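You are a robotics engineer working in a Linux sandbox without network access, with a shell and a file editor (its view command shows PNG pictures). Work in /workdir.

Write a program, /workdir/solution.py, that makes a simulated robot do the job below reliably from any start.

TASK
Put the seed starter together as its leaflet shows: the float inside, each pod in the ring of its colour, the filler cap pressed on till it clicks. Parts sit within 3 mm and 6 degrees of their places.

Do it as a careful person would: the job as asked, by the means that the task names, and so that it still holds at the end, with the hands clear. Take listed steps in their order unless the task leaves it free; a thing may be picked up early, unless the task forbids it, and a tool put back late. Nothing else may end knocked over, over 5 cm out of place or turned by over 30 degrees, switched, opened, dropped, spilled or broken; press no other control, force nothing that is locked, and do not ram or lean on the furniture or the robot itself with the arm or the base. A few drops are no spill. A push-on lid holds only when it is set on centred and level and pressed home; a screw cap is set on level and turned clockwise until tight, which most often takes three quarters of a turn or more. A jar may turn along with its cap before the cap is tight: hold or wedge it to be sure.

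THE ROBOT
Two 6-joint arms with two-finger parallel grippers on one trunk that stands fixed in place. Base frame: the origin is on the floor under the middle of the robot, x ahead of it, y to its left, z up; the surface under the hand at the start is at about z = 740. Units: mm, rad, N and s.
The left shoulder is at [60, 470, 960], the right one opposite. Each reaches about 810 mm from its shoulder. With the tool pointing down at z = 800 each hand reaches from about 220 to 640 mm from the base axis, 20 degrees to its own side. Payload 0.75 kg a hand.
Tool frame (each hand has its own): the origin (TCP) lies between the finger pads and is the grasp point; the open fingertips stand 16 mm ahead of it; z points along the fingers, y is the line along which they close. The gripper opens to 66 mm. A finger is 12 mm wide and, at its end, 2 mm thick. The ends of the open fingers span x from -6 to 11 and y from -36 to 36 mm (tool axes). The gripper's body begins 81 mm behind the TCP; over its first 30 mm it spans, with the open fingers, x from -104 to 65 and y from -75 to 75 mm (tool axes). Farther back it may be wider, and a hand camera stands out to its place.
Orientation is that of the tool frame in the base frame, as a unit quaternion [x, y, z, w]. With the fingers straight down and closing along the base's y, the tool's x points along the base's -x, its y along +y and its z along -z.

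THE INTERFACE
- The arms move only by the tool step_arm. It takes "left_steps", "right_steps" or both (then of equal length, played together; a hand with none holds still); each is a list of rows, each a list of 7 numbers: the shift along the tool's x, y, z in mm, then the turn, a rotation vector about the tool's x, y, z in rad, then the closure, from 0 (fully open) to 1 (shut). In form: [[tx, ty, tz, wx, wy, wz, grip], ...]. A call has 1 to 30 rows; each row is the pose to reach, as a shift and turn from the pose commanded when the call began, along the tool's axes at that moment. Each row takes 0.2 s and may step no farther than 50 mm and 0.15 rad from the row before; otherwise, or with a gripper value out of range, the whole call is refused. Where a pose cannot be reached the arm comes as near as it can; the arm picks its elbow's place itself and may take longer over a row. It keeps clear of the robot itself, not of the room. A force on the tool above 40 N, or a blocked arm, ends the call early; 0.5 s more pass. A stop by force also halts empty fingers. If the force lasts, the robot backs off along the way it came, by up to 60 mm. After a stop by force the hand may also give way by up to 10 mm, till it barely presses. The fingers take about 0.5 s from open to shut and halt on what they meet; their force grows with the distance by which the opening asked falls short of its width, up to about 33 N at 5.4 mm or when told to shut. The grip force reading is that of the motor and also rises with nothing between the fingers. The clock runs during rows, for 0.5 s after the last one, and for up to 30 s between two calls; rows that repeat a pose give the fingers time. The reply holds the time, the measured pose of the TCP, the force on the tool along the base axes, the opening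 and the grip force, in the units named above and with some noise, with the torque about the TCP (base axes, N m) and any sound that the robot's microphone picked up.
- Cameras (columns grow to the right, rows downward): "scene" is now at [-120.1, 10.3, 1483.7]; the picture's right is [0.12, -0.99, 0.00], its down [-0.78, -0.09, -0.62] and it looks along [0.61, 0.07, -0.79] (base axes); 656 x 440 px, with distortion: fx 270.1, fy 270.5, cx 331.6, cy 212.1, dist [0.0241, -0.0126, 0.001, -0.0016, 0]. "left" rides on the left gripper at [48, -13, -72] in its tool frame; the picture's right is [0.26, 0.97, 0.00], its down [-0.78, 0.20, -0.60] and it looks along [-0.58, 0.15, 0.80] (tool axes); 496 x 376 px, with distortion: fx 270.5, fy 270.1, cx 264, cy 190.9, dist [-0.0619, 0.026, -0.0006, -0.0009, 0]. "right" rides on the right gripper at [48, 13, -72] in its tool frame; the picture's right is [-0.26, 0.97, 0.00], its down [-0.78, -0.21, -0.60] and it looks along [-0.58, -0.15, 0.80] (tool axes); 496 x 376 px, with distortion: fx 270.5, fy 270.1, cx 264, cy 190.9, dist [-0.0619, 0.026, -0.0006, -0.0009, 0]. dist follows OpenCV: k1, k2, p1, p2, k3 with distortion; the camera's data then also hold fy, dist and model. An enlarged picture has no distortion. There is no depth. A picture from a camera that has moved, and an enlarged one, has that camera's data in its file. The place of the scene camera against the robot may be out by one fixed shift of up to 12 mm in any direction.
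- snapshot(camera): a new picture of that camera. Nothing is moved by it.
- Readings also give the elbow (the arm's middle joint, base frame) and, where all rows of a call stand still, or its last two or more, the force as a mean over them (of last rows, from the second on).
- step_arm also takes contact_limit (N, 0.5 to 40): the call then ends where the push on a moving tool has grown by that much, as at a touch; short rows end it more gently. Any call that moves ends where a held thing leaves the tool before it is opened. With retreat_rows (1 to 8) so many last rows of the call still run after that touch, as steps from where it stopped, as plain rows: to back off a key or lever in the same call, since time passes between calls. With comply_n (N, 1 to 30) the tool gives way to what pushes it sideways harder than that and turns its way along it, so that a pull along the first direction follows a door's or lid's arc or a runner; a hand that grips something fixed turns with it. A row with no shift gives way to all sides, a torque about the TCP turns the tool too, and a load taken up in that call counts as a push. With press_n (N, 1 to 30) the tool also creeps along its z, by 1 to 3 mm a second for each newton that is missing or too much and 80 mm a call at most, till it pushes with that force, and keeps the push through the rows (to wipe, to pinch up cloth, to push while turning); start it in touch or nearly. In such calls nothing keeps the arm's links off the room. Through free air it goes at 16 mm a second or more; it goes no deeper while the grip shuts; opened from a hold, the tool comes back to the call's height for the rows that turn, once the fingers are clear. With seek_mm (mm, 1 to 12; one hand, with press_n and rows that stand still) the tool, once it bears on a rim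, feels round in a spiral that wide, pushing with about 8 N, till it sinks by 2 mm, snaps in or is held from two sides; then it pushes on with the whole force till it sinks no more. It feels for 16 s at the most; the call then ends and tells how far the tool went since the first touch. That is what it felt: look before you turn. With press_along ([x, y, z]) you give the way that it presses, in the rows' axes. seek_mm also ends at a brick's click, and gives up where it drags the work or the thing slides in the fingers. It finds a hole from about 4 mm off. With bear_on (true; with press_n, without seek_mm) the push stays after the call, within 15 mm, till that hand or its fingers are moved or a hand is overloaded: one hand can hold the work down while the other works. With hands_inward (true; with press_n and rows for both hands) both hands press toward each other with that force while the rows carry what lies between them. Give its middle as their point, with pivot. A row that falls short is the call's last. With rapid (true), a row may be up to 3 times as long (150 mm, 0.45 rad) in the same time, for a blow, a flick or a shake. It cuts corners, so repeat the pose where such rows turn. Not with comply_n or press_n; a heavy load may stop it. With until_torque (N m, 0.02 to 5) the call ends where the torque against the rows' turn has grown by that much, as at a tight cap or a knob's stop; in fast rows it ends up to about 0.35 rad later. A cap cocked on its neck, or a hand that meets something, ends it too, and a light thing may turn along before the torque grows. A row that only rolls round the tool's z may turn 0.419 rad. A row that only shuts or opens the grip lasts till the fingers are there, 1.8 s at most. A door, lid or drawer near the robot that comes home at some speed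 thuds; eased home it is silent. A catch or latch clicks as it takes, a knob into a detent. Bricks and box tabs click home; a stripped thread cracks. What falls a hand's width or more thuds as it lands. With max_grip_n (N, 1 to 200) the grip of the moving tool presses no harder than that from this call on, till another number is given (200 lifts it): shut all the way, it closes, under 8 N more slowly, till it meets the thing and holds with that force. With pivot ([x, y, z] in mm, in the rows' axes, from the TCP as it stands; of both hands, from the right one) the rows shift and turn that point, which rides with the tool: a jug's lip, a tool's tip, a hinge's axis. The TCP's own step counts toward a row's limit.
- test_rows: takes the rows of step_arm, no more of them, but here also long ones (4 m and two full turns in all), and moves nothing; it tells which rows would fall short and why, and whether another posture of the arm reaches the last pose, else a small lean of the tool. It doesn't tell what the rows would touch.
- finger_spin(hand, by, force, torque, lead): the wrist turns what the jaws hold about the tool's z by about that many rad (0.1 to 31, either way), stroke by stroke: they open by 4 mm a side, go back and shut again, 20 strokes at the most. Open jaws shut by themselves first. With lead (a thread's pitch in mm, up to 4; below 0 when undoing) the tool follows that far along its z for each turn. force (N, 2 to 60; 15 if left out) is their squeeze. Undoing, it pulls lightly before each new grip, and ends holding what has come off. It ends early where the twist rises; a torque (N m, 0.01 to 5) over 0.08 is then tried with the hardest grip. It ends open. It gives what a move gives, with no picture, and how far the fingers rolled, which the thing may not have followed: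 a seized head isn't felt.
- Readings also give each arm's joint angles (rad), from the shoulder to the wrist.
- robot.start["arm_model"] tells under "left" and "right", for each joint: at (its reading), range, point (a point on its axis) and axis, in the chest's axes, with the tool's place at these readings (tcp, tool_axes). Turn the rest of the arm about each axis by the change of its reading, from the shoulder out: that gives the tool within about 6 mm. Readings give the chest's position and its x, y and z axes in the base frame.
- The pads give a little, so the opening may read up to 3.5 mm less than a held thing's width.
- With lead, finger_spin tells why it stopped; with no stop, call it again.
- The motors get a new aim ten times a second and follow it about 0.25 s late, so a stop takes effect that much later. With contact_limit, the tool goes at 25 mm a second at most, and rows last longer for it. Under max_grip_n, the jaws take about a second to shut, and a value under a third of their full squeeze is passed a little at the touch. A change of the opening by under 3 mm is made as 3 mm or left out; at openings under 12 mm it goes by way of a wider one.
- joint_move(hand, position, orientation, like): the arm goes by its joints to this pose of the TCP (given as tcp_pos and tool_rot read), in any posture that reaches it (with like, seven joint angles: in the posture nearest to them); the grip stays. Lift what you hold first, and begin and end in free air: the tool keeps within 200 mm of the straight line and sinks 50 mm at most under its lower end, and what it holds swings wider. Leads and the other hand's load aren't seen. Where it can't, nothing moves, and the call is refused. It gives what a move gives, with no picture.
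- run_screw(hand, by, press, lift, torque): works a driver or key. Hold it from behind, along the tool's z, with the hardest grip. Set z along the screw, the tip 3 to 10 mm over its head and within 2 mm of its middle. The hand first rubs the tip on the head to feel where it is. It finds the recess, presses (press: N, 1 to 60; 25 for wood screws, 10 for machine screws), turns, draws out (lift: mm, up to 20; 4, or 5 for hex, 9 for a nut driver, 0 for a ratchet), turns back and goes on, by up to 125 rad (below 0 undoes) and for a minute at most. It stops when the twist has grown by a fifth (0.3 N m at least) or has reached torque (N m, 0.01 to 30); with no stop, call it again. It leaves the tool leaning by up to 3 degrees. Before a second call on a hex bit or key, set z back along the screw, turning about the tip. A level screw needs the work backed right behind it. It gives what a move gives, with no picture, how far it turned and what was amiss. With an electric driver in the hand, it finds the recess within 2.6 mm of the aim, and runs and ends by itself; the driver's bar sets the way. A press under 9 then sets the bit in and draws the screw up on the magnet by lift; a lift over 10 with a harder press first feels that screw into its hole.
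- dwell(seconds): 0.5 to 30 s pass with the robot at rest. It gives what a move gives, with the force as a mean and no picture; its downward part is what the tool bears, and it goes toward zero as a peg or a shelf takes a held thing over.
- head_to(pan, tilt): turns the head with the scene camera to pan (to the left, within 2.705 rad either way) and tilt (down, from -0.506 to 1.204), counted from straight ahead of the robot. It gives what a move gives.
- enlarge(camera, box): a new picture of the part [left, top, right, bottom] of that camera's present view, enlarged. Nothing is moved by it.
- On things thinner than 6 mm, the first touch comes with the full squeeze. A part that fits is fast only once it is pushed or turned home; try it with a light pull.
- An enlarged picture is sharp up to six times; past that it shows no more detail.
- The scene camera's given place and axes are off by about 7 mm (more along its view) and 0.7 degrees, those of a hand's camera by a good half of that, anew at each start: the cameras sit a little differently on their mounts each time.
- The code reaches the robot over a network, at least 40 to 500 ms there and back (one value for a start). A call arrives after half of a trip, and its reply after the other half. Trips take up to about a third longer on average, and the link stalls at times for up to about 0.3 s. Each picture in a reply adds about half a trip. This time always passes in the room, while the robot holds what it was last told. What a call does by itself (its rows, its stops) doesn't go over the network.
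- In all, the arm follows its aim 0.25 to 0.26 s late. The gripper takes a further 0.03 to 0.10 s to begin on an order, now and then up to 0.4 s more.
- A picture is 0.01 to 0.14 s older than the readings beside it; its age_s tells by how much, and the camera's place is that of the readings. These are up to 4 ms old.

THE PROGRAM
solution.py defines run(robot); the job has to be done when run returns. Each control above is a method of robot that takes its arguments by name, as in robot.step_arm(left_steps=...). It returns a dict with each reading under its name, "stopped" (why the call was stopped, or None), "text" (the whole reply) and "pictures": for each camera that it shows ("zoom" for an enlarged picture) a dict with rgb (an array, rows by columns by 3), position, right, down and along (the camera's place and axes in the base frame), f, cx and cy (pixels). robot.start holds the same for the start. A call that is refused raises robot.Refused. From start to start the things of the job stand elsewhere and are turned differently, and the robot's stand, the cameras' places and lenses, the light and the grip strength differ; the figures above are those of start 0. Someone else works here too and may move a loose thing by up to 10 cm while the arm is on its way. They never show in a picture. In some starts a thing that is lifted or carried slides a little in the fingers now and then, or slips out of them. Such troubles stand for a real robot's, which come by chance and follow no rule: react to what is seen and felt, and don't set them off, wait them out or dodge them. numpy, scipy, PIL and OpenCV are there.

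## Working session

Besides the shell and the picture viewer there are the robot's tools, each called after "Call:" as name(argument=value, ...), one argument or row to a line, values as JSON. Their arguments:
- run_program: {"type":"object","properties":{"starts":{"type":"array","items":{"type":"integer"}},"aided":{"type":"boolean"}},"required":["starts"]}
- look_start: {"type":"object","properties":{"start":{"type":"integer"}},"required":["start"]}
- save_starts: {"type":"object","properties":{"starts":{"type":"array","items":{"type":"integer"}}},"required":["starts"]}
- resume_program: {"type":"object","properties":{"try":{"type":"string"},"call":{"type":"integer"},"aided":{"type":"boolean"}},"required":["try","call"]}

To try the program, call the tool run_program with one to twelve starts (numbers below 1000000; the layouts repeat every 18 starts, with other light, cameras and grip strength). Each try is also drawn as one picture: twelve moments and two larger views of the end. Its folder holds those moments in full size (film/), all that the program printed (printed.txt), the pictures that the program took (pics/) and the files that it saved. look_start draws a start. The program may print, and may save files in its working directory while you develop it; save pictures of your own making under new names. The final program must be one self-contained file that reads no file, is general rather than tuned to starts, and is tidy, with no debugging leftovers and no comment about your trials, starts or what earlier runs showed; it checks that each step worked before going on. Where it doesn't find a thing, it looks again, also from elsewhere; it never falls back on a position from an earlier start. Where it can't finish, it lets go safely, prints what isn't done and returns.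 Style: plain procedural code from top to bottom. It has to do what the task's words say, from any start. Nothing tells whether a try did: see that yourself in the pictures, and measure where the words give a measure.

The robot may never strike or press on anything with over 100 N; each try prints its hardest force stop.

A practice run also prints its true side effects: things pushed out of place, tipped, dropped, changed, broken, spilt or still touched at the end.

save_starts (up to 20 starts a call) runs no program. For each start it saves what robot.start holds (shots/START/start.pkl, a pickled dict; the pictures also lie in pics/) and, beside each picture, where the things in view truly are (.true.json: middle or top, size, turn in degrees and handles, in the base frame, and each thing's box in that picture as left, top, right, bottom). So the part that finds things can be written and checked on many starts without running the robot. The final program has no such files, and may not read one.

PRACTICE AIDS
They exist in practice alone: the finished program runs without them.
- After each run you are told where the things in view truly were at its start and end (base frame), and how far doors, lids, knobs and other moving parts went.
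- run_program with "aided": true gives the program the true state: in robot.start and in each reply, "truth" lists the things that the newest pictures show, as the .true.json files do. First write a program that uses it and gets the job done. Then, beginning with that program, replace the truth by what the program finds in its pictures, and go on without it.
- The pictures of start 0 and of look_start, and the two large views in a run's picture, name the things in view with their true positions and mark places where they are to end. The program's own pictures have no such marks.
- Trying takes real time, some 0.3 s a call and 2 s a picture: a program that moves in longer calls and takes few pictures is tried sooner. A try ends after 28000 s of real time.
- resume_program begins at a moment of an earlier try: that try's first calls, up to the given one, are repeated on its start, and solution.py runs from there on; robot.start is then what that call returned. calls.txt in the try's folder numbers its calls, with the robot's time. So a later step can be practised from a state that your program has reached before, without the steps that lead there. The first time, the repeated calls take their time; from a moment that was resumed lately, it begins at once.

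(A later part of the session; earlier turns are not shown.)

```bash
cd /workdir && cat src/30_vision.py
```

```text
# ---------------------------------------------------------------- solids and their visible edges


def solid(profile, at=(0, 0, 0), core=(0, 0), rim=None, lines=None, hides=True, fine=False):
    """A profile [(r, z), ...], material on its left, swept round a rectangle of half sizes core.

    rim is the colour by which its outline is known; lines gives {corner: (colour, side)} for edges
    within the outline, where side is 1 if that colour lies before the corner and -1 if after it.
    A fine solid is looked for only in close pictures."""
    profile = np.array(profile, float)
    low, size = profile[:, 1].min(), np.array([profile[:, 0].max(), np.ptp(profile[:, 1])])
    section = np.zeros((int(size[1] * 4) + 1, int(size[0] * 4) + 1), np.uint8)
    cv2.fillPoly(section, [np.round((profile - (0, low)) * 4).astype(np.int32)], 1)
    return dict(profile=profile, frame=pose(at), core=np.array(core, float), rim=rim, lines=lines or {},
                hides=hides, fine=fine, section=section, low=low,
                box=np.array([[*(-size[0] - np.array(core)), low], [*(size[0] + np.array(core)), low + size[1]]]))


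def wire(start, end, out, colour):
    """A single straight edge, with colour on the side away from out."""
    ends = np.array([start, end], float)
    return dict(ends=ends, out=np.array(out, float), colour=colour, frame=pose(), hides=False, fine=False,
                box=np.sort(ends, axis=0))


def inside(part, points):
    """Which of the points (in the solid's frame) lie in its material."""
    r = np.hypot(*np.maximum(np.abs(points[:, :2]) - part["core"], 0).T)
    column, row = np.round(r * 4).astype(int), np.round((points[:, 2] - part["low"]) * 4).astype(int)
    near = (row >= 0) & (row < part["section"].shape[0]) & (column < part["section"].shape[1])
    near[near] = part["section"][row[near], column[near]] > 0
    return near


def outline(core, radius, spacing):
    """Points round a core rectangle, with their outward directions."""
    count = max(2, int(np.ceil(radius * np.pi / 2 / spacing)))
    bases, directions = [], []
    corners = core * np.array([[1, 1], [-1, 1], [-1, -1], [1, -1], [1, 1]])
    for k in range(4):
        turn = (k + (np.arange(count) + 0.5) / count) * np.pi / 2
        length = int(round(norm(corners[k + 1] - corners[k]) / spacing))
        along = (np.arange(length)[:, None] + 0.5) / max(length, 1)
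        bases += [np.tile(corners[k], (count, 1)), corners[k] + along * (corners[k + 1] - corners[k])]
        turn = np.r_[turn, np.full(length, (k + 1) * np.pi / 2)]
        directions.append(np.c_[np.cos(turn), np.sin(turn)])
    return np.vstack(bases), np.vstack(directions)


def solid_edges(part, eye, spacing):
    """The edges of a solid as seen from eye: a list of (points, tangents, outward ways, colour, is outline)."""
    if "ends" in part:
        start, end = part["ends"]
        count = int(norm(end - start) / spacing) + 1
        return [(start + (np.arange(count)[:, None] + 0.5) / count * (end - start),
                 np.tile(unit(end - start), (count, 1)), np.tile(part["out"], (count, 1)), part["colour"], False)]
    profile, found = part["profile"], []
    step = unit(np.diff(profile, axis=0))
    normal = np.c_[step[:, 1], -step[:, 0]]
    for i in range(len(profile)):
        line = part["lines"].get(i)
        if profile[i, 0] + part["core"].max() < 1 or not (line or part["rim"]):
            continue
        before, after = max(i - 1, 0), min(i, len(step) - 1)
        base, way = outline(part["core"], profile[i, 0], spacing)
        points = np.c_[base + way * profile[i, 0], np.full(len(way), profile[i, 1])]
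        tangents = np.c_[-way[:, 1], way[:, 0], np.zeros(len(way))]
        faces = [np.c_[way * normal[k, 0], np.full(len(way), normal[k, 1])] for k in (before, after)]
        seen = [np.sum(face * unit(eye - points), axis=1) for face in faces]
        if part["rim"] and step[before, 0] * step[after, 1] - step[before, 1] * step[after, 0] > 0:
            keep = seen[0] * seen[1] < 0
            found.append((points[keep], tangents[keep], (faces[0] + faces[1])[keep], part["rim"], True))
        if line:
            keep = (seen[0] > 0.03) & (seen[1] > 0.03) if line[0] == "any" or before == after \
                else seen[0 if line[1] > 0 else 1] > 0.03
            k = before if line[1] > 0 else after
            out = np.c_[way * step[k, 0], np.full(len(way), step[k, 1])] * line[1]
            found.append((points[keep], tangents[keep], out[keep], line[0], False))
    for k in range(len(step) if part["rim"] else 0):
        if normal[k, 0] < 0.2:
            continue
        length = norm(profile[k + 1] - profile[k])
        count = int(round(length / spacing))
        run = profile[k] + (np.arange(count)[:, None] + 0.5) / max(count, 1) * (profile[k + 1] - profile[k])
        for corner in np.unique(part["core"] * np.array([[1, 1], [-1, 1], [-1, -1], [1, -1]]) + 0.0, axis=0):
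            to_eye = eye[:2] - corner
            c = (profile[k, 0] - normal[k, 1] * (eye[2] - profile[k, 1]) / normal[k, 0]) / (norm(to_eye) + 1e-9)
            for turn in (np.arctan2(to_eye[1], to_eye[0]) + np.array([-1, 1]) * np.arccos(c)) if abs(c) < 1 else []:
                way = np.array([np.cos(turn), np.sin(turn)])
                if count and np.all(way * corner >= 0):
                    found.append((np.c_[corner + run[:, :1] * way, run[:, 1]],
                                  np.tile(np.r_[way * step[k, 0], step[k, 1]], (count, 1)),
                                  np.tile(np.r_[way * normal[k, 0], normal[k, 1]], (count, 1)), part["rim"], True))
    return found


def crossed(points, ways, things):
    """Which rays from the points, along the ways given with their lengths, pass through the things."""
    lengths, ways = np.linalg.norm(ways, axis=1), unit(ways)
    blocked = np.zeros(len(points), bool)
    for shape, T in things if len(points) else []:
        for part in [part for part in shape if part["hides"]]:
            back = inv(T @ part["frame"])
            start, way = apply(back, points), ways @ back[:3, :3].T
            ends = (part["box"][:, None] - start) / np.where(np.abs(way) < 1e-9, 1e-9, way)
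            first = np.maximum(ends.min(axis=0).max(axis=1), 3.5)
            last = np.minimum(ends.max(axis=0).min(axis=1), lengths)
            hit = np.flatnonzero((last > first) & ~blocked)
            if len(hit):
                count = int(min((last - first)[hit].max() / 1.2, 150)) + 2
                t = first[hit, None] + (last - first)[hit, None] * np.linspace(0, 1, count)
                probes = start[hit, None] + t[..., None] * way[hit, None]
                depth = inside(part, probes.reshape(-1, 3)).reshape(len(hit), count)
                blocked[hit] = depth.any(axis=1)
    return blocked


# ---------------------------------------------------------------- pictures

GAMMA = 1.6


def make_view(picture):
    """A picture with its camera's pose as given."""
    u, _, v = np.linalg.svd(np.array([picture["right"], picture["down"], picture["along"]], float).T)
    return dict(image=cv2.GaussianBlur(picture["rgb"].astype(np.float32), (0, 0), 0.7),
                T=pose(picture["position"], u @ v), f=np.array([picture["f"], picture.get("fy", picture["f"])]),
                centre=np.array([picture["cx"], picture["cy"]]), dist=picture.get("dist", [0] * 5), cover=None)


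def to_pixels(view, points):
    """Pixels of points given in the camera's frame."""
    x, y = (points[..., :2] / np.maximum(points[..., 2:], 1)).T
    k1, k2, p1, p2 = view["dist"][:4]
    r = np.minimum(x * x + y * y, 2.5)
    gain = 1 + k1 * r + k2 * r * r
    return np.array([x * gain + 2 * p1 * x * y + p2 * (r + 2 * x * x),
                     y * gain + 2 * p2 * x * y + p1 * (r + 2 * y * y)]).T * view["f"] + view["centre"]


def project(view, points):
    return to_pixels(view, apply(inv(view["T"]), points))


def on_plane(view, pixel, z):
    """Where the ray through a pixel meets the level z."""
    target = np.r_[(np.asarray(pixel) - view["centre"]) / view["f"], 1] * 100
    ray = target.copy()
    for _ in range(4):
        ray[:2] -= (to_pixels(view, ray) - pixel) / view["f"] * 100
    ray = view["T"][:3, :3] @ ray
    return view["T"][:3, 3] + ray * (z - view["T"][2, 3]) / ray[2]


def sample(image, pixels):
    flat = pixels.reshape(len(pixels), -1, 2).astype(np.float32)
    got = cv2.remap(image, flat[..., 0], flat[..., 1], cv2.INTER_LINEAR, borderMode=cv2.BORDER_REPLICATE)
    return got.reshape(pixels.shape[:-1] + image.shape[2:])


def likeness(rgb, colour):
    """How much pixels look like a colour; a clear edge is a step of about 1."""
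    r, g, b = np.moveaxis(rgb, -1, 0) / (rgb.max(axis=-1) + 15)
    if colour == "red":
        value = (r - g - 1.3 * np.abs(g - b)) / 0.45
    elif colour == "yellow":
        value = (g - b - 1.1 * np.maximum(r - g, 1.5 * (g - r)) - 0.05) / 0.22
    elif colour == "blue":
        value = (b - np.maximum(g, r) - 0.02) / 0.18
    elif colour == "teal":
        value = (np.minimum(g, b) - r - 1.5 * np.maximum(b - g, 0) - 0.03) / 0.3
    elif colour == "orange":
        value = np.minimum((r - g - 0.2) / 0.22, (g - b - 0.04) / 0.1)
    elif colour == "green":
        value = (g - np.maximum(r, b) - 0.08) / 0.15
    elif colour == "pale":
        return np.minimum(g - r, 0.05) / 0.3 + np.log(rgb[..., 1] + 15) / 1.5
    else:
        value = np.log(rgb.mean(axis=-1) + 15) / 0.7
        return value if colour == "light" else -value
    return np.clip(value, 0, 1)


def edges_in_view(view, group, T, others=(), pitch=4.0):
    """The unhidden edge points of a group [(shape, pose), ...] that stands at T, in the group's frame, with
    their tangents, outward ways and colours."""
    eye, to_camera = apply(inv(T), view["T"][:3, 3]), inv(view["T"]) @ T
    height, width = view["image"].shape[:2]
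    found = [(np.zeros((0, 3)),) * 3 + (np.zeros(0, "U8"),)]
    for shape, place in group:
        for part in shape:
            frame = place @ part["frame"]
            middle = apply(to_camera @ frame, part["box"].mean(axis=0))
            size = norm(np.ptp(part["box"], axis=0)) / 2
            off = np.abs(to_pixels(view, middle) - (width / 2, height / 2)) - (width / 2, height / 2)
            if middle[2] < -size or (middle[2] > size and off.max() > 1.5 * size * view["f"][0] / (middle[2] - size)):
                continue
            spacing = pitch * max(norm(middle), 50) / view["f"][0]
            if part["fine"] and spacing > 0.8 * pitch:
                continue
            pieces = [(apply(frame, points), tangents @ frame[:3, :3].T, outs @ frame[:3, :3].T,
                       np.full(len(points), colour, "U8"), np.full(len(points), is_rim and colour != "any"))
                      for points, tangents, outs, colour, is_rim in solid_edges(part, apply(inv(frame), eye), spacing)]
            if pieces:
                points, tangents, outs, colours, rims = [np.concatenate(column) for column in zip(*pieces)]
                beside = (points + 0.6 * unit(outs))[rims]
                rims[rims] = crossed(beside, beside - eye, [(shape, place)])
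                found.append((points[~rims], tangents[~rims], outs[~rims], colours[~rims]))
    points, tangents, outs, colours = [np.concatenate(column) for column in zip(*found)]
    local = apply(to_camera, points)
    pixels = to_pixels(view, local)
    keep = (local[:, 2] > 20) & np.all((pixels > 4) & (pixels < (width - 5, height - 5)), axis=1)
    if view["cover"] is not None:
        keep[keep] = view["cover"][pixels[keep, 1].astype(int), pixels[keep, 0].astype(int)] == 0
    beside = (points + 0.6 * unit(outs))[keep]
    keep[keep] = ~crossed(beside, eye - beside, [*group, *[(shape, inv(T) @ place) for shape, place in others]])
    return points[keep], tangents[keep], outs[keep], colours[keep]


def edge_pixels(view, T, edges):
    """Pixels and outward picture normals of edge points."""
    points, tangents, outs, _ = edges
    relative = inv(view["T"]) @ T
    pixels, ahead, out = [to_pixels(view, apply(relative, points + d)) for d in (0, 0.2 * tangents, 0.2 * outs)]
    normals = unit(ahead - pixels)[:, ::-1] * (1, -1)
    return pixels, normals * np.where(np.sum(normals * (out - pixels), axis=1) < 0, -1, 1)[:, None]


def contrast(inner, outer, colours):
    """How much the colours on two sides look like the expected edge, from 0 to 1."""
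    change = np.linalg.norm(inner - outer, axis=-1) / (0.2 * (inner + outer).mean(axis=-1) + 12)
    strength = change / (change + 0.6)
    for colour in set(colours) - {"any"}:
        pick = colours == colour
        drop = likeness(inner[pick], colour) - likeness(outer[pick], colour)
        strength[pick] *= np.clip(drop * 3, 0, 1)
    return strength


def best_shift(view, T, edges, reach):
    """The shift in the picture, up to reach pixels, that lays the edges best on what is seen."""
    pick = np.unique(np.linspace(0, len(edges[0]) - 1, 160).astype(int))
    edges = [column[pick] for column in edges]
    pixels, normals = edge_pixels(view, T, edges)
    best = np.zeros(2)
    while True:
        pace = max(reach / 12, 1.0)
        grid = np.arange(-reach, reach + 0.01, pace)
        shifts = best + np.stack(np.meshgrid(grid, grid), axis=-1).reshape(-1, 2)
        image = cv2.GaussianBlur(view["image"], (0, 0), pace / 2) if pace > 1.5 else view["image"]
        places, side = pixels[:, None] + shifts, normals[:, None] * max(1.3, 0.8 * pace)
        score = contrast(sample(image, places - side), sample(image, places + side), edges[3]).mean(axis=0)
        best = shifts[np.argmax(score * (1 - 0.1 * np.sum((shifts - best) ** 2, axis=1) / reach ** 2))]
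        if pace <= 2:
            return best
        reach = 1.5 * pace


def match_edges(view, pixels, normals, colours, spread):
    """For each edge point the offset along its normal to the likeliest seen edge, and that edge's strength."""
    steps = np.arange(-np.ceil(2.5 * spread) - 3, np.ceil(2.5 * spread) + 3.1, 0.5)
    along = normals[:, ::-1] * (1, -1)
    line = pixels[:, None] + steps[:, None] * normals[:, None]
    rgb = sum(sample(view["image"], line + k * along[:, None]) for k in (-1.3, 0, 1.3)) / 3
    linear = (rgb / 255) ** GAMMA
    slope = np.linalg.norm(linear[:, 2:] - linear[:, :-2], axis=-1)
    left, middle, right = slope[:, 1:-3], slope[:, 2:-2], slope[:, 3:-1]
    strength = contrast(rgb[:, :-6], rgb[:, 6:], colours) * ((middle >= left) & (middle > right))
    offsets = steps[3:-3] + 0.25 * (right - left) / np.maximum(2 * middle - left - right, 1e-6)
    best = np.arange(len(pixels)), np.argmax(strength * np.exp(-0.5 * (steps[3:-3] / (1.5 * spread)) ** 2), axis=1)
    return np.clip(offsets[best], steps[0], steps[-1]), strength[best]


def edge_terms(view, T, edges, spread):
    """Offsets of the seen edges, their strength, and how a step of the thing's pose moves them."""
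    pixels, normals = edge_pixels(view, T, edges)
    offsets, strength = match_edges(view, pixels, normals, edges[3], spread)
    world = apply(T, edges[0])
    slope = np.stack([np.sum((project(view, world + 0.1 * e) - pixels) * normals, axis=1) / 0.1 for e in np.eye(3)], 1)
    return offsets, strength, np.c_[slope, np.cross(world - T[:3, 3], slope)]


def belief_of(sigma, frame, centre):
    """The weight of a step about centre, for a pose that is sure to sigma (3 x mm, 3 x degrees) in a frame."""
    effect = np.eye(6)
    effect[:3, 3:] = np.cross(np.eye(3), frame[:3, 3] - centre[:3, 3]).T
    effect = np.kron(np.eye(2), frame[:3, :3].T) @ effect / (np.array(sigma, float) * DEGREES)[:, None]
    return effect.T @ effect


def adjust(sights, centre, beliefs, steps, spreads):
    """Finds the steps about centre, one for each belief, that lay all sights on their edges at once.

    A sight is (view, group in centre's frame, things in the way, sign of each step for that group, and how many
    pixels off its edges may be).
    Gives the steps, their joint weight, and for each sight the share and count of agreeing edge points."""
    belief = sure = block_diag(*beliefs)
    steps = np.array(steps, float)
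    for turn, spread in enumerate(spreads):
        poses = [nudged(centre, np.dot(signs, steps)) for *_, signs, _ in sights]
        if turn in (0, 2):
            edges = [edges_in_view(view, group, T, others) for (view, group, others, *_), T in zip(sights, poses)]
        terms = []
        for (view, *_, signs, widest), T, seen in zip(sights, poses, edges):
            reach = min(spread, widest)
            offsets, strength, moves = edge_terms(view, T, seen, reach) if len(seen[0]) > 3 else \
                (np.zeros(0), np.zeros(0), np.zeros((0, 6)))
            terms.append((offsets, strength, np.kron(signs, moves), np.full(len(offsets), reach)))
        offsets, strength, moves, reach = [np.concatenate(column) for column in zip(*terms)]
        trust = np.concatenate([np.full(len(term[0]), 2.0 * 60 / max(len(term[0]), 60)) for term in terms])
        step = np.zeros(steps.size)
        for _ in range(4):
            w = trust * np.minimum(strength / 0.4, 1) ** 2 / (1 + ((offsets - moves @ step) / (0.8 * reach)) ** 2) ** 2
            sure = moves.T @ (moves * w[:, None]) + belief
            step = np.linalg.solve(sure, moves.T @ (w * offsets) - belief @ steps.ravel())
        steps += step.reshape(-1, 6)
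    scores = []
    for offsets, strength, moves, reach in terms:
        agree = (np.abs(offsets - moves @ step) < 1.2 * reach) * np.minimum(2 * (strength / 0.4) ** 2, 1)
        total = max(len(agree), 1)
        scores.append(dict(share=agree.sum() / total, count=int(agree.sum()), strength=agree @ strength / total,
                           visible=len(agree)))
    return steps, sure, scores


def fit(view, group, T, sigma, others=(), search=0.0, spreads=(4, 2.5, 1.5, 1, 1)):
    """Lays a group on its edges in a view. sigma (3 x mm, 3 x degrees) is how sure its pose is beforehand,
    search how far off (mm) it may be. Gives the pose, and the share and count of agreeing edge points."""
    belief, step = belief_of(sigma, pose(T[:3, 3]), T), np.zeros(6)
    edges = edges_in_view(view, group, T, others) if search else [()]
    if len(edges[0]) > 11:
        world = apply(T, edges[0])
        shift = best_shift(view, T, edges, search * view["f"][0] / norm(world.mean(axis=0) - view["T"][:3, 3]))
        pixels = project(view, world)
        moves = np.stack([(project(view, apply(nudged(T, 1e-3 * e), edges[0])) - pixels).ravel() * 1e3
                          for e in np.eye(6)], axis=1) / np.sqrt(len(pixels))
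        wanted = np.tile(shift, len(pixels)) / np.sqrt(len(pixels))
        step = np.linalg.solve(moves.T @ moves + belief, moves.T @ wanted)
    steps, sure, scores = adjust([(view, group, others, [1], np.inf)], T, [belief], [step], spreads)
    return dict(scores[0], T=nudged(T, steps[0]), sure=sure)
```

```bash
cd /workdir && cat dev/hooks.py | head -130; cat dev/show.py; sed -n '/^\[53 /,/^\[68 /p' runs/021_start26/notes.txt | grep -v settle | cut -c1-330
```

```text
# ---- development hooks
import pickle, time, traceback
np.set_printoptions(suppress=True, precision=2, linewidth=220)
DEV = dict(log=[], clock=0.0, t0=time.time(), n=0)


def short(x):
    if isinstance(x, (float, np.floating)):
        return f"{x:.2f}"
    if isinstance(x, np.ndarray):
        return "[" + " ".join(f"{v:.1f}" for v in x.ravel()) + "]"
    if isinstance(x, (list, tuple)):
        return "(" + " ".join(str(short(v)) for v in x) + ")"
    return x


def note(*a):
    print(f"[{len(DEV['log'])} {DEV['clock']:.0f}s]", *[short(x) for x in a], flush=True, file=DEV["file"])


def keep_picture(view, hand=None):
    """Remembers the state beside a picture, so that it can be drawn afterwards."""
    call = max(k for k, (n, a, r) in enumerate(DEV["log"]) if a.get("camera") == (hand or "scene"))
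    DEV["views"][call] = dict(T=tool(hand) @ ARM[hand]["mount"] if hand else view["T"], hand=hand,
                              things=[(t["kind"], t["colour"], t["T"].copy(), t["shape"]) for t in known()],
                              arm={h: dict(ARM[h], held=bool(ARM[h]["held"]), goal=None, backdrop=0) for h in HANDS})


class Logged:
    def __init__(self, robot):
        self.robot, self.start, self.Refused = robot, robot.start, robot.Refused

    def __getattr__(self, name):
        def call(**k):
            r = getattr(self.robot, name)(**k)
            DEV["clock"] = r.get("clock", DEV["clock"])
            DEV["log"].append((name, k, dict(r, pictures={c: {a: b for a, b in p.items() if a != "rgb"} for c, p in r["pictures"].items()})))
            if name not in ("snapshot", "enlarge"):
                ex = [x for x in r["text"].split("\n") if not x.startswith(("clock", "left_", "right_", "chest", "head", "left joints", "right joints", "stops so"))]
                if ex or r["stopped"]:
                    note("!!", name, r["stopped"], ex)
            return r
        return call


_undone = undone


def undone():
    limit = DEV.get("limit", {})
    return [t for t in _undone() if sum(1 for o in THINGS if o["kind"] == t["kind"] and o["on"]) < limit.get(t["kind"], 9)]


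_survey = survey


def survey(robot, *a, **k):
    result = _survey(robot, *a, **k)
    DEV.setdefault("states", {})[DEV.get("base", 0) + len(DEV["log"])] = pickle.dumps(dict(
        things=[dict(t, shape=None) for t in THINGS if 0] or [(t["kind"], t["colour"], t["T"], [o is t["on"] for o in THINGS],
                 {a: b for a, b in t.items() if a not in ("kind", "colour", "T", "on", "shape")}) for t in THINGS],
        arm={h: dict(ARM[h], backdrop=0, held=None, goal=None) for h in HANDS},
        scene=dict(SCENE, whole=dict(SCENE["whole"], image=SCENE["whole"]["image"].shape, maps={}))))
    note("state", DEV.get("base", 0) + len(DEV["log"]))
    return result


def resume(base, text):
    import base64
    global begin, first_survey
    state = pickle.loads(base64.b64decode(text))
    DEV["base"] = base

    def begin(robot):
        ARM.update(state["arm"])
        SCENE.update(state["scene"])
        SCENE["whole"]["image"] = np.zeros(SCENE["whole"]["image"], np.float32)
        take_in(robot.start)

    def first_survey(robot):
        THINGS[:] = [dict(rest, kind=k, colour=c, T=T, on=None, shape=shape_of(k, c, any(on))) for k, c, T, on, rest in state["things"]]
        for t, s in zip(THINGS, state["things"]):
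            t["on"] = THINGS[s[3].index(True)] if any(s[3]) else None


_shape_of = shape_of


def shape_of(*a, **k):
    shape = _shape_of(*a, **k)
    shape[0]["args"] = a, k
    return shape


def _remember(name):
    plain = globals()[name]

    def wrapped(robot, hand, *things):
        index = lambda t: next((i for i, o in enumerate(THINGS) if o is t), None)
        DEV.setdefault("looks", []).append(pickle.dumps(dict(name=name, call=len(DEV["log"]), hand=hand, args=[index(t) for t in things],
            things=[dict(t, shape=t["shape"][0]["args"], on=index(t["on"])) for t in THINGS],
            arm={h: dict(ARM[h], backdrop=0, held=index(ARM[h]["held"]), goal=ARM[h].get("goal") and (index(ARM[h]["goal"][0]), ARM[h]["goal"][1])) for h in HANDS},
            scene=dict(SCENE, whole=dict(SCENE["whole"], image=SCENE["whole"]["image"].shape, maps={})))))
        return plain(robot, hand, *things)
    globals()[name] = wrapped


_remember("observe"), _remember("look_at")
_run = run


def run(robot):
    DEV.update(log=[], views={}, t0=time.time(), file=open("notes.txt", "w") if not DEV.get("replay") else None)
    c0 = time.process_time()
    try:
        _run(Logged(robot))
    except Exception:
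        print(traceback.format_exc())
    note("real", time.time() - DEV["t0"], "cpu", time.process_time() - c0)
    DEV.get("replay") or pickle.dump((dict(robot.start, pictures={}), DEV["log"]), open("log.pkl", "wb"))
    DEV.get("replay") or pickle.dump(dict(DEV["views"], moves=DEV.get("moves"), states=DEV.get("states"), looks=DEV.get("looks")), open("views.pkl", "wb"))
# show.py run call [call...]  (call = one less than the number in the notes)
exec(open('/workdir/dev/lib.py').read())
run=sys.argv[1];ims=[];raw='raw' in sys.argv
for c in [a for a in sys.argv[2:] if a!='raw']:
    v,items=kept(run,int(c));im=draw(v,[] if raw else items,scale=2)
    im=cv2.resize(im,(800,int(800*im.shape[0]/im.shape[1])),interpolation=cv2.INTER_AREA)
    cv2.putText(im,c,(5,25),0,0.8,(0,255,255),2);ims.append(im)
sheet(ims,2 if len(ims)<5 else 3,width=1800)
[53 74s] assembly [-0.8 -3.0 -0.1 -0.0 0.0 0.1] 0.39 0.64 True
[53 74s]   seated ()
[53 74s] state 53
[53 74s] ===== float
[53 74s] plan float [517.9 -442.4 739.9] 9.54 right 0 0.00
[53 74s] travel right [517.9 -444.9 893.9] height 893.94 spare 0 (193 45)
[55 82s] locate 1 [4.8 1.3] [-0.8 -1.1 -0.9 0.2 -0.2 0.1] 0.97 159
[55 82s] look_at float [-0.5 -0.0 -0.3 -0.2 -0.1 -0.0] [-0.9 0.1 -1.0 -0.0 0.1 -0.0] ((0.95 72) (0.99 87))
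[57 83s] locate 1 [1.9 0.6] [0.0 -0.1 0.8 -0.2 0.1 0.1] 0.97 169
[57 83s] look_at float [0.1 -0.1 -0.3 -0.1 0.2 -0.1] [0.1 -0.2 -0.4 -0.1 0.2 0.0] ((0.96 96) (1.00 75))
[59 85s] locate 1 [1.6 0.5] [-0.2 -0.4 -0.1 -0.1 -0.1 0.1] 0.98 180
[59 85s] look_at float [0.0 -0.1 -0.0 -0.0 0.0 -0.0] [0.1 -0.1 0.2 -0.0 0.0 -0.0] ((0.94 120) (1.00 59))
[60 87s] shut float 10.30 33.00
[61 89s] travel right [357.4 -80.6 883.5] height 956.39 spare -0.57 (32 25)
[64 101s] assembly [0.1 -0.0 -0.1 -0.0 0.1 -0.0] 0.59 0.59 False
[65 101s] locate 8 [3.7 0.9] [0.1 -0.7 -0.3 0.7 0.5 0.3] 0.65 331
[65 101s]   slides (49)
[65 101s] observe [0.0 -0.2 0.3 -0.0 -0.0 -0.0] [0.1 -0.1 0.5 0.1 0.1 -0.0] [0.1 -0.1 -0.0 -0.0 0.1 -0.0] ((0.84 74) (1.00 10) (0.47 223) (0.60 502))
[67 105s] assembly [0.1 0.1 -0.1 -0.0 0.1 0.0] 0.61 0.62 False
[68 105s] locate 8 [1.7 0.5] [0.0 0.1 -0.4 0.3 -0.0 0.1] 0.61 293
```

```bash
cd /workdir && sed -n '/^\[68 /,/^\[156 /p' runs/021_start26/notes.txt | grep -v settle | grep -E "locate|observe|SETB|assembly" | cut -c1-250; ls runs/021_start26/pics | head -40 | tr '\n' ' '; python3 dev/show.py 021_start26 63 64 66 67
```

```text
[68 105s] locate 8 [1.7 0.5] [0.0 0.1 -0.4 0.3 -0.0 0.1] 0.61 293
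[68 105s] observe [-0.0 0.1 -0.1 0.1 0.0 -0.1] [-0.0 0.0 -0.1 -0.0 0.0 0.0] [0.1 0.0 0.0 -0.0 0.0 0.0] ((0.84 74) (0.00 0) (0.44 208) (0.62 464))
[68 105s] SETBACK the right hand's camera does not show the tank as it should
[76 115s] assembly [-0.1 0.0 -0.1 -0.0 0.0 -0.0] 0.64 0.65 False
[78 124s] assembly [0.1 0.0 -0.1 -0.0 0.1 -0.0] 0.62 0.62 False
[79 124s] locate 8 [1.1 0.4] [0.0 -0.6 0.0 0.6 0.4 0.3] 0.66 332
[79 124s] observe [-0.2 -0.1 0.1 0.1 0.1 -0.2] [0.1 -0.1 0.3 0.1 0.0 -0.0] [0.0 -0.1 0.0 -0.0 0.0 -0.0] ((0.82 70) (1.00 9) (0.48 230) (0.63 514))
[81 128s] assembly [0.0 0.0 -0.0 -0.0 0.0 0.0] 0.64 0.66 False
[82 128s] locate 8 [1.5 0.5] [-0.2 -0.2 -2.1 0.5 -0.1 0.1] 0.61 295
[82 128s] observe [0.1 -0.4 0.8 -0.4 0.0 0.0] [0.1 -0.2 0.9 0.1 0.0 -0.0] [0.1 -0.0 0.0 -0.0 0.0 0.0] ((0.80 71) (1.00 6) (0.44 210) (0.67 503))
[85 133s] assembly [0.1 -0.0 -0.1 -0.0 0.1 0.1] 0.64 0.67 False
[86 133s] locate 8 [1.4 0.5] [0.3 0.5 -0.1 0.3 -0.0 0.1] 0.61 271
[86 133s] observe [0.1 0.0 0.0 0.0 0.1 -0.1] [0.1 -0.1 -0.0 -0.1 -0.0 0.0] [0.1 -0.0 -0.0 -0.0 0.1 0.0] ((0.74 51) (0.00 0) (0.47 204) (0.67 460))
[90 140s] assembly [-0.0 -0.0 -0.1 -0.0 0.0 -0.1] 0.67 0.69 False
[91 140s] locate 8 [2.6 0.8] [0.2 -0.2 1.1 -0.2 0.1 0.2] 0.65 387
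[91 140s] observe [-0.3 -0.8 1.0 -0.4 0.1 -0.1] [-0.6 -1.3 1.1 -0.5 0.7 -0.1] [-0.1 -0.2 -0.0 -0.0 0.0 -0.1] ((0.93 56) (0.94 28) (0.44 225) (0.69 630))
[91 140s] SETBACK the right hand's camera does not show the tank as it should
[98 148s] assembly [0.0 0.1 -0.1 -0.0 0.0 -0.1] 0.68 0.70 False
[100 158s] locate 8 [2.1 0.6] [0.3 -0.5 -0.1 0.8 0.7 0.2] 0.65 387
[102 161s] locate 8 [1.9 0.6] [-0.1 -0.4 -0.9 0.1 0.0 0.0] 0.64 393
[104 164s] locate 8 [1.7 0.5] [-0.2 -0.1 0.1 0.1 -0.0 -0.2] 0.62 341
[108 170s] assembly [-0.0 -0.0 -0.0 -0.0 0.0 -0.1] 0.69 0.70 False
[109 170s] locate 8 [2.1 0.7] [0.5 0.2 0.3 -0.1 0.1 0.2] 0.64 315
[109 170s] observe [-0.1 -0.3 0.4 -0.1 0.0 -0.1] [0.2 -0.3 0.7 -0.2 -0.1 0.0] [-0.0 -0.1 0.0 -0.0 0.0 -0.0] ((0.78 70) (1.00 10) (0.49 232) (0.71 600))
[112 175s] assembly [0.1 0.1 -0.0 -0.0 0.0 0.0] 0.66 0.69 False
[113 175s] locate 8 [1.6 0.5] [-0.3 -0.3 -1.5 0.0 -0.0 0.1] 0.61 296
[113 175s] observe [-0.1 -0.3 0.4 -0.2 0.1 -0.1] [0.1 -0.2 0.5 -0.0 0.0 0.0] [0.0 -0.0 0.0 -0.0 0.0 -0.0] ((0.78 70) (1.00 8) (0.45 216) (0.68 522))
[116 179s] assembly [0.0 0.0 -0.0 -0.0 0.1 -0.0] 0.70 0.73 False
[117 179s] locate 8 [1.0 0.3] [0.4 0.5 0.2 0.3 -0.1 0.2] 0.61 296
[117 179s] observe [-0.1 -0.3 0.6 -0.2 0.1 -0.2] [0.1 -0.2 0.6 -0.1 -0.1 -0.0] [0.1 -0.0 -0.0 -0.0 0.0 0.0] ((0.78 70) (1.00 6) (0.43 203) (0.74 569))
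[117 179s] SETBACK the right hand's camera does not show the tank as it should
[125 189s] assembly [0.0 0.0 -0.1 -0.0 0.1 -0.1] 0.73 0.74 False
[127 198s] assembly [0.1 -0.1 -0.1 -0.0 0.1 -0.0] 0.72 0.73 False
[128 198s] locate 8 [1.1 0.4] [0.4 -0.2 -0.1 0.6 0.5 0.4] 0.65 332
[128 198s] observe [-0.2 -0.2 -0.1 0.0 0.2 -0.2] [0.1 -0.1 0.2 -0.2 -0.1 0.0] [-0.0 -0.1 0.0 -0.0 0.0 -0.0] ((0.79 71) (1.00 10) (0.48 235) (0.73 604))
[131 203s] assembly [0.1 0.1 -0.0 -0.0 0.0 -0.0] 0.73 0.75 False
[132 203s] locate 8 [1.6 0.5] [-0.3 -0.3 -0.7 0.4 -0.0 -0.1] 0.59 283
[132 203s] observe [0.0 -0.4 0.6 -0.3 0.0 -0.0] [0.1 -0.2 0.6 0.2 0.1 -0.0] [0.1 -0.0 -0.0 -0.0 0.0 -0.0] ((0.74 66) (1.00 8) (0.42 200) (0.76 580))
[132 203s] SETBACK the right hand's camera does not show the tank as it should
[140 213s] assembly [0.1 0.1 -0.1 -0.0 0.1 -0.0] 0.74 0.74 False
[142 223s] locate 8 [3.2 0.9] [0.1 1.2 -1.9 0.8 1.6 1.5] 0.55 74
[156 239s] assembly [0.1 0.0 -0.1 -0.0 0.1 -0.0] 0.74 0.75 False
000_left.json 000_left.png 000_right.json 000_right.png 000_scene.json 000_scene.png 003_left.json 003_left.png 006_left.json 006_left.png 009_right.json 009_right.png 012_right.json 012_right.png 014_scene.json 014_scene.png 015_zoom.json 015_zoom.png 016_zoom.json 016_zoom.png 017_zoom.json 017_zoom.png 018_zoom.json 018_zoom.png 019_zoom.json 019_zoom.png 020_zoom.json 020_zoom.png 021_zoom.json 021_zoom.png 022_zoom.json 022_zoom.png 025_left.json 025_left.png 027_left.json 027_left.png 030_left.json 030_left.png 034_right.json 034_right.png 
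```

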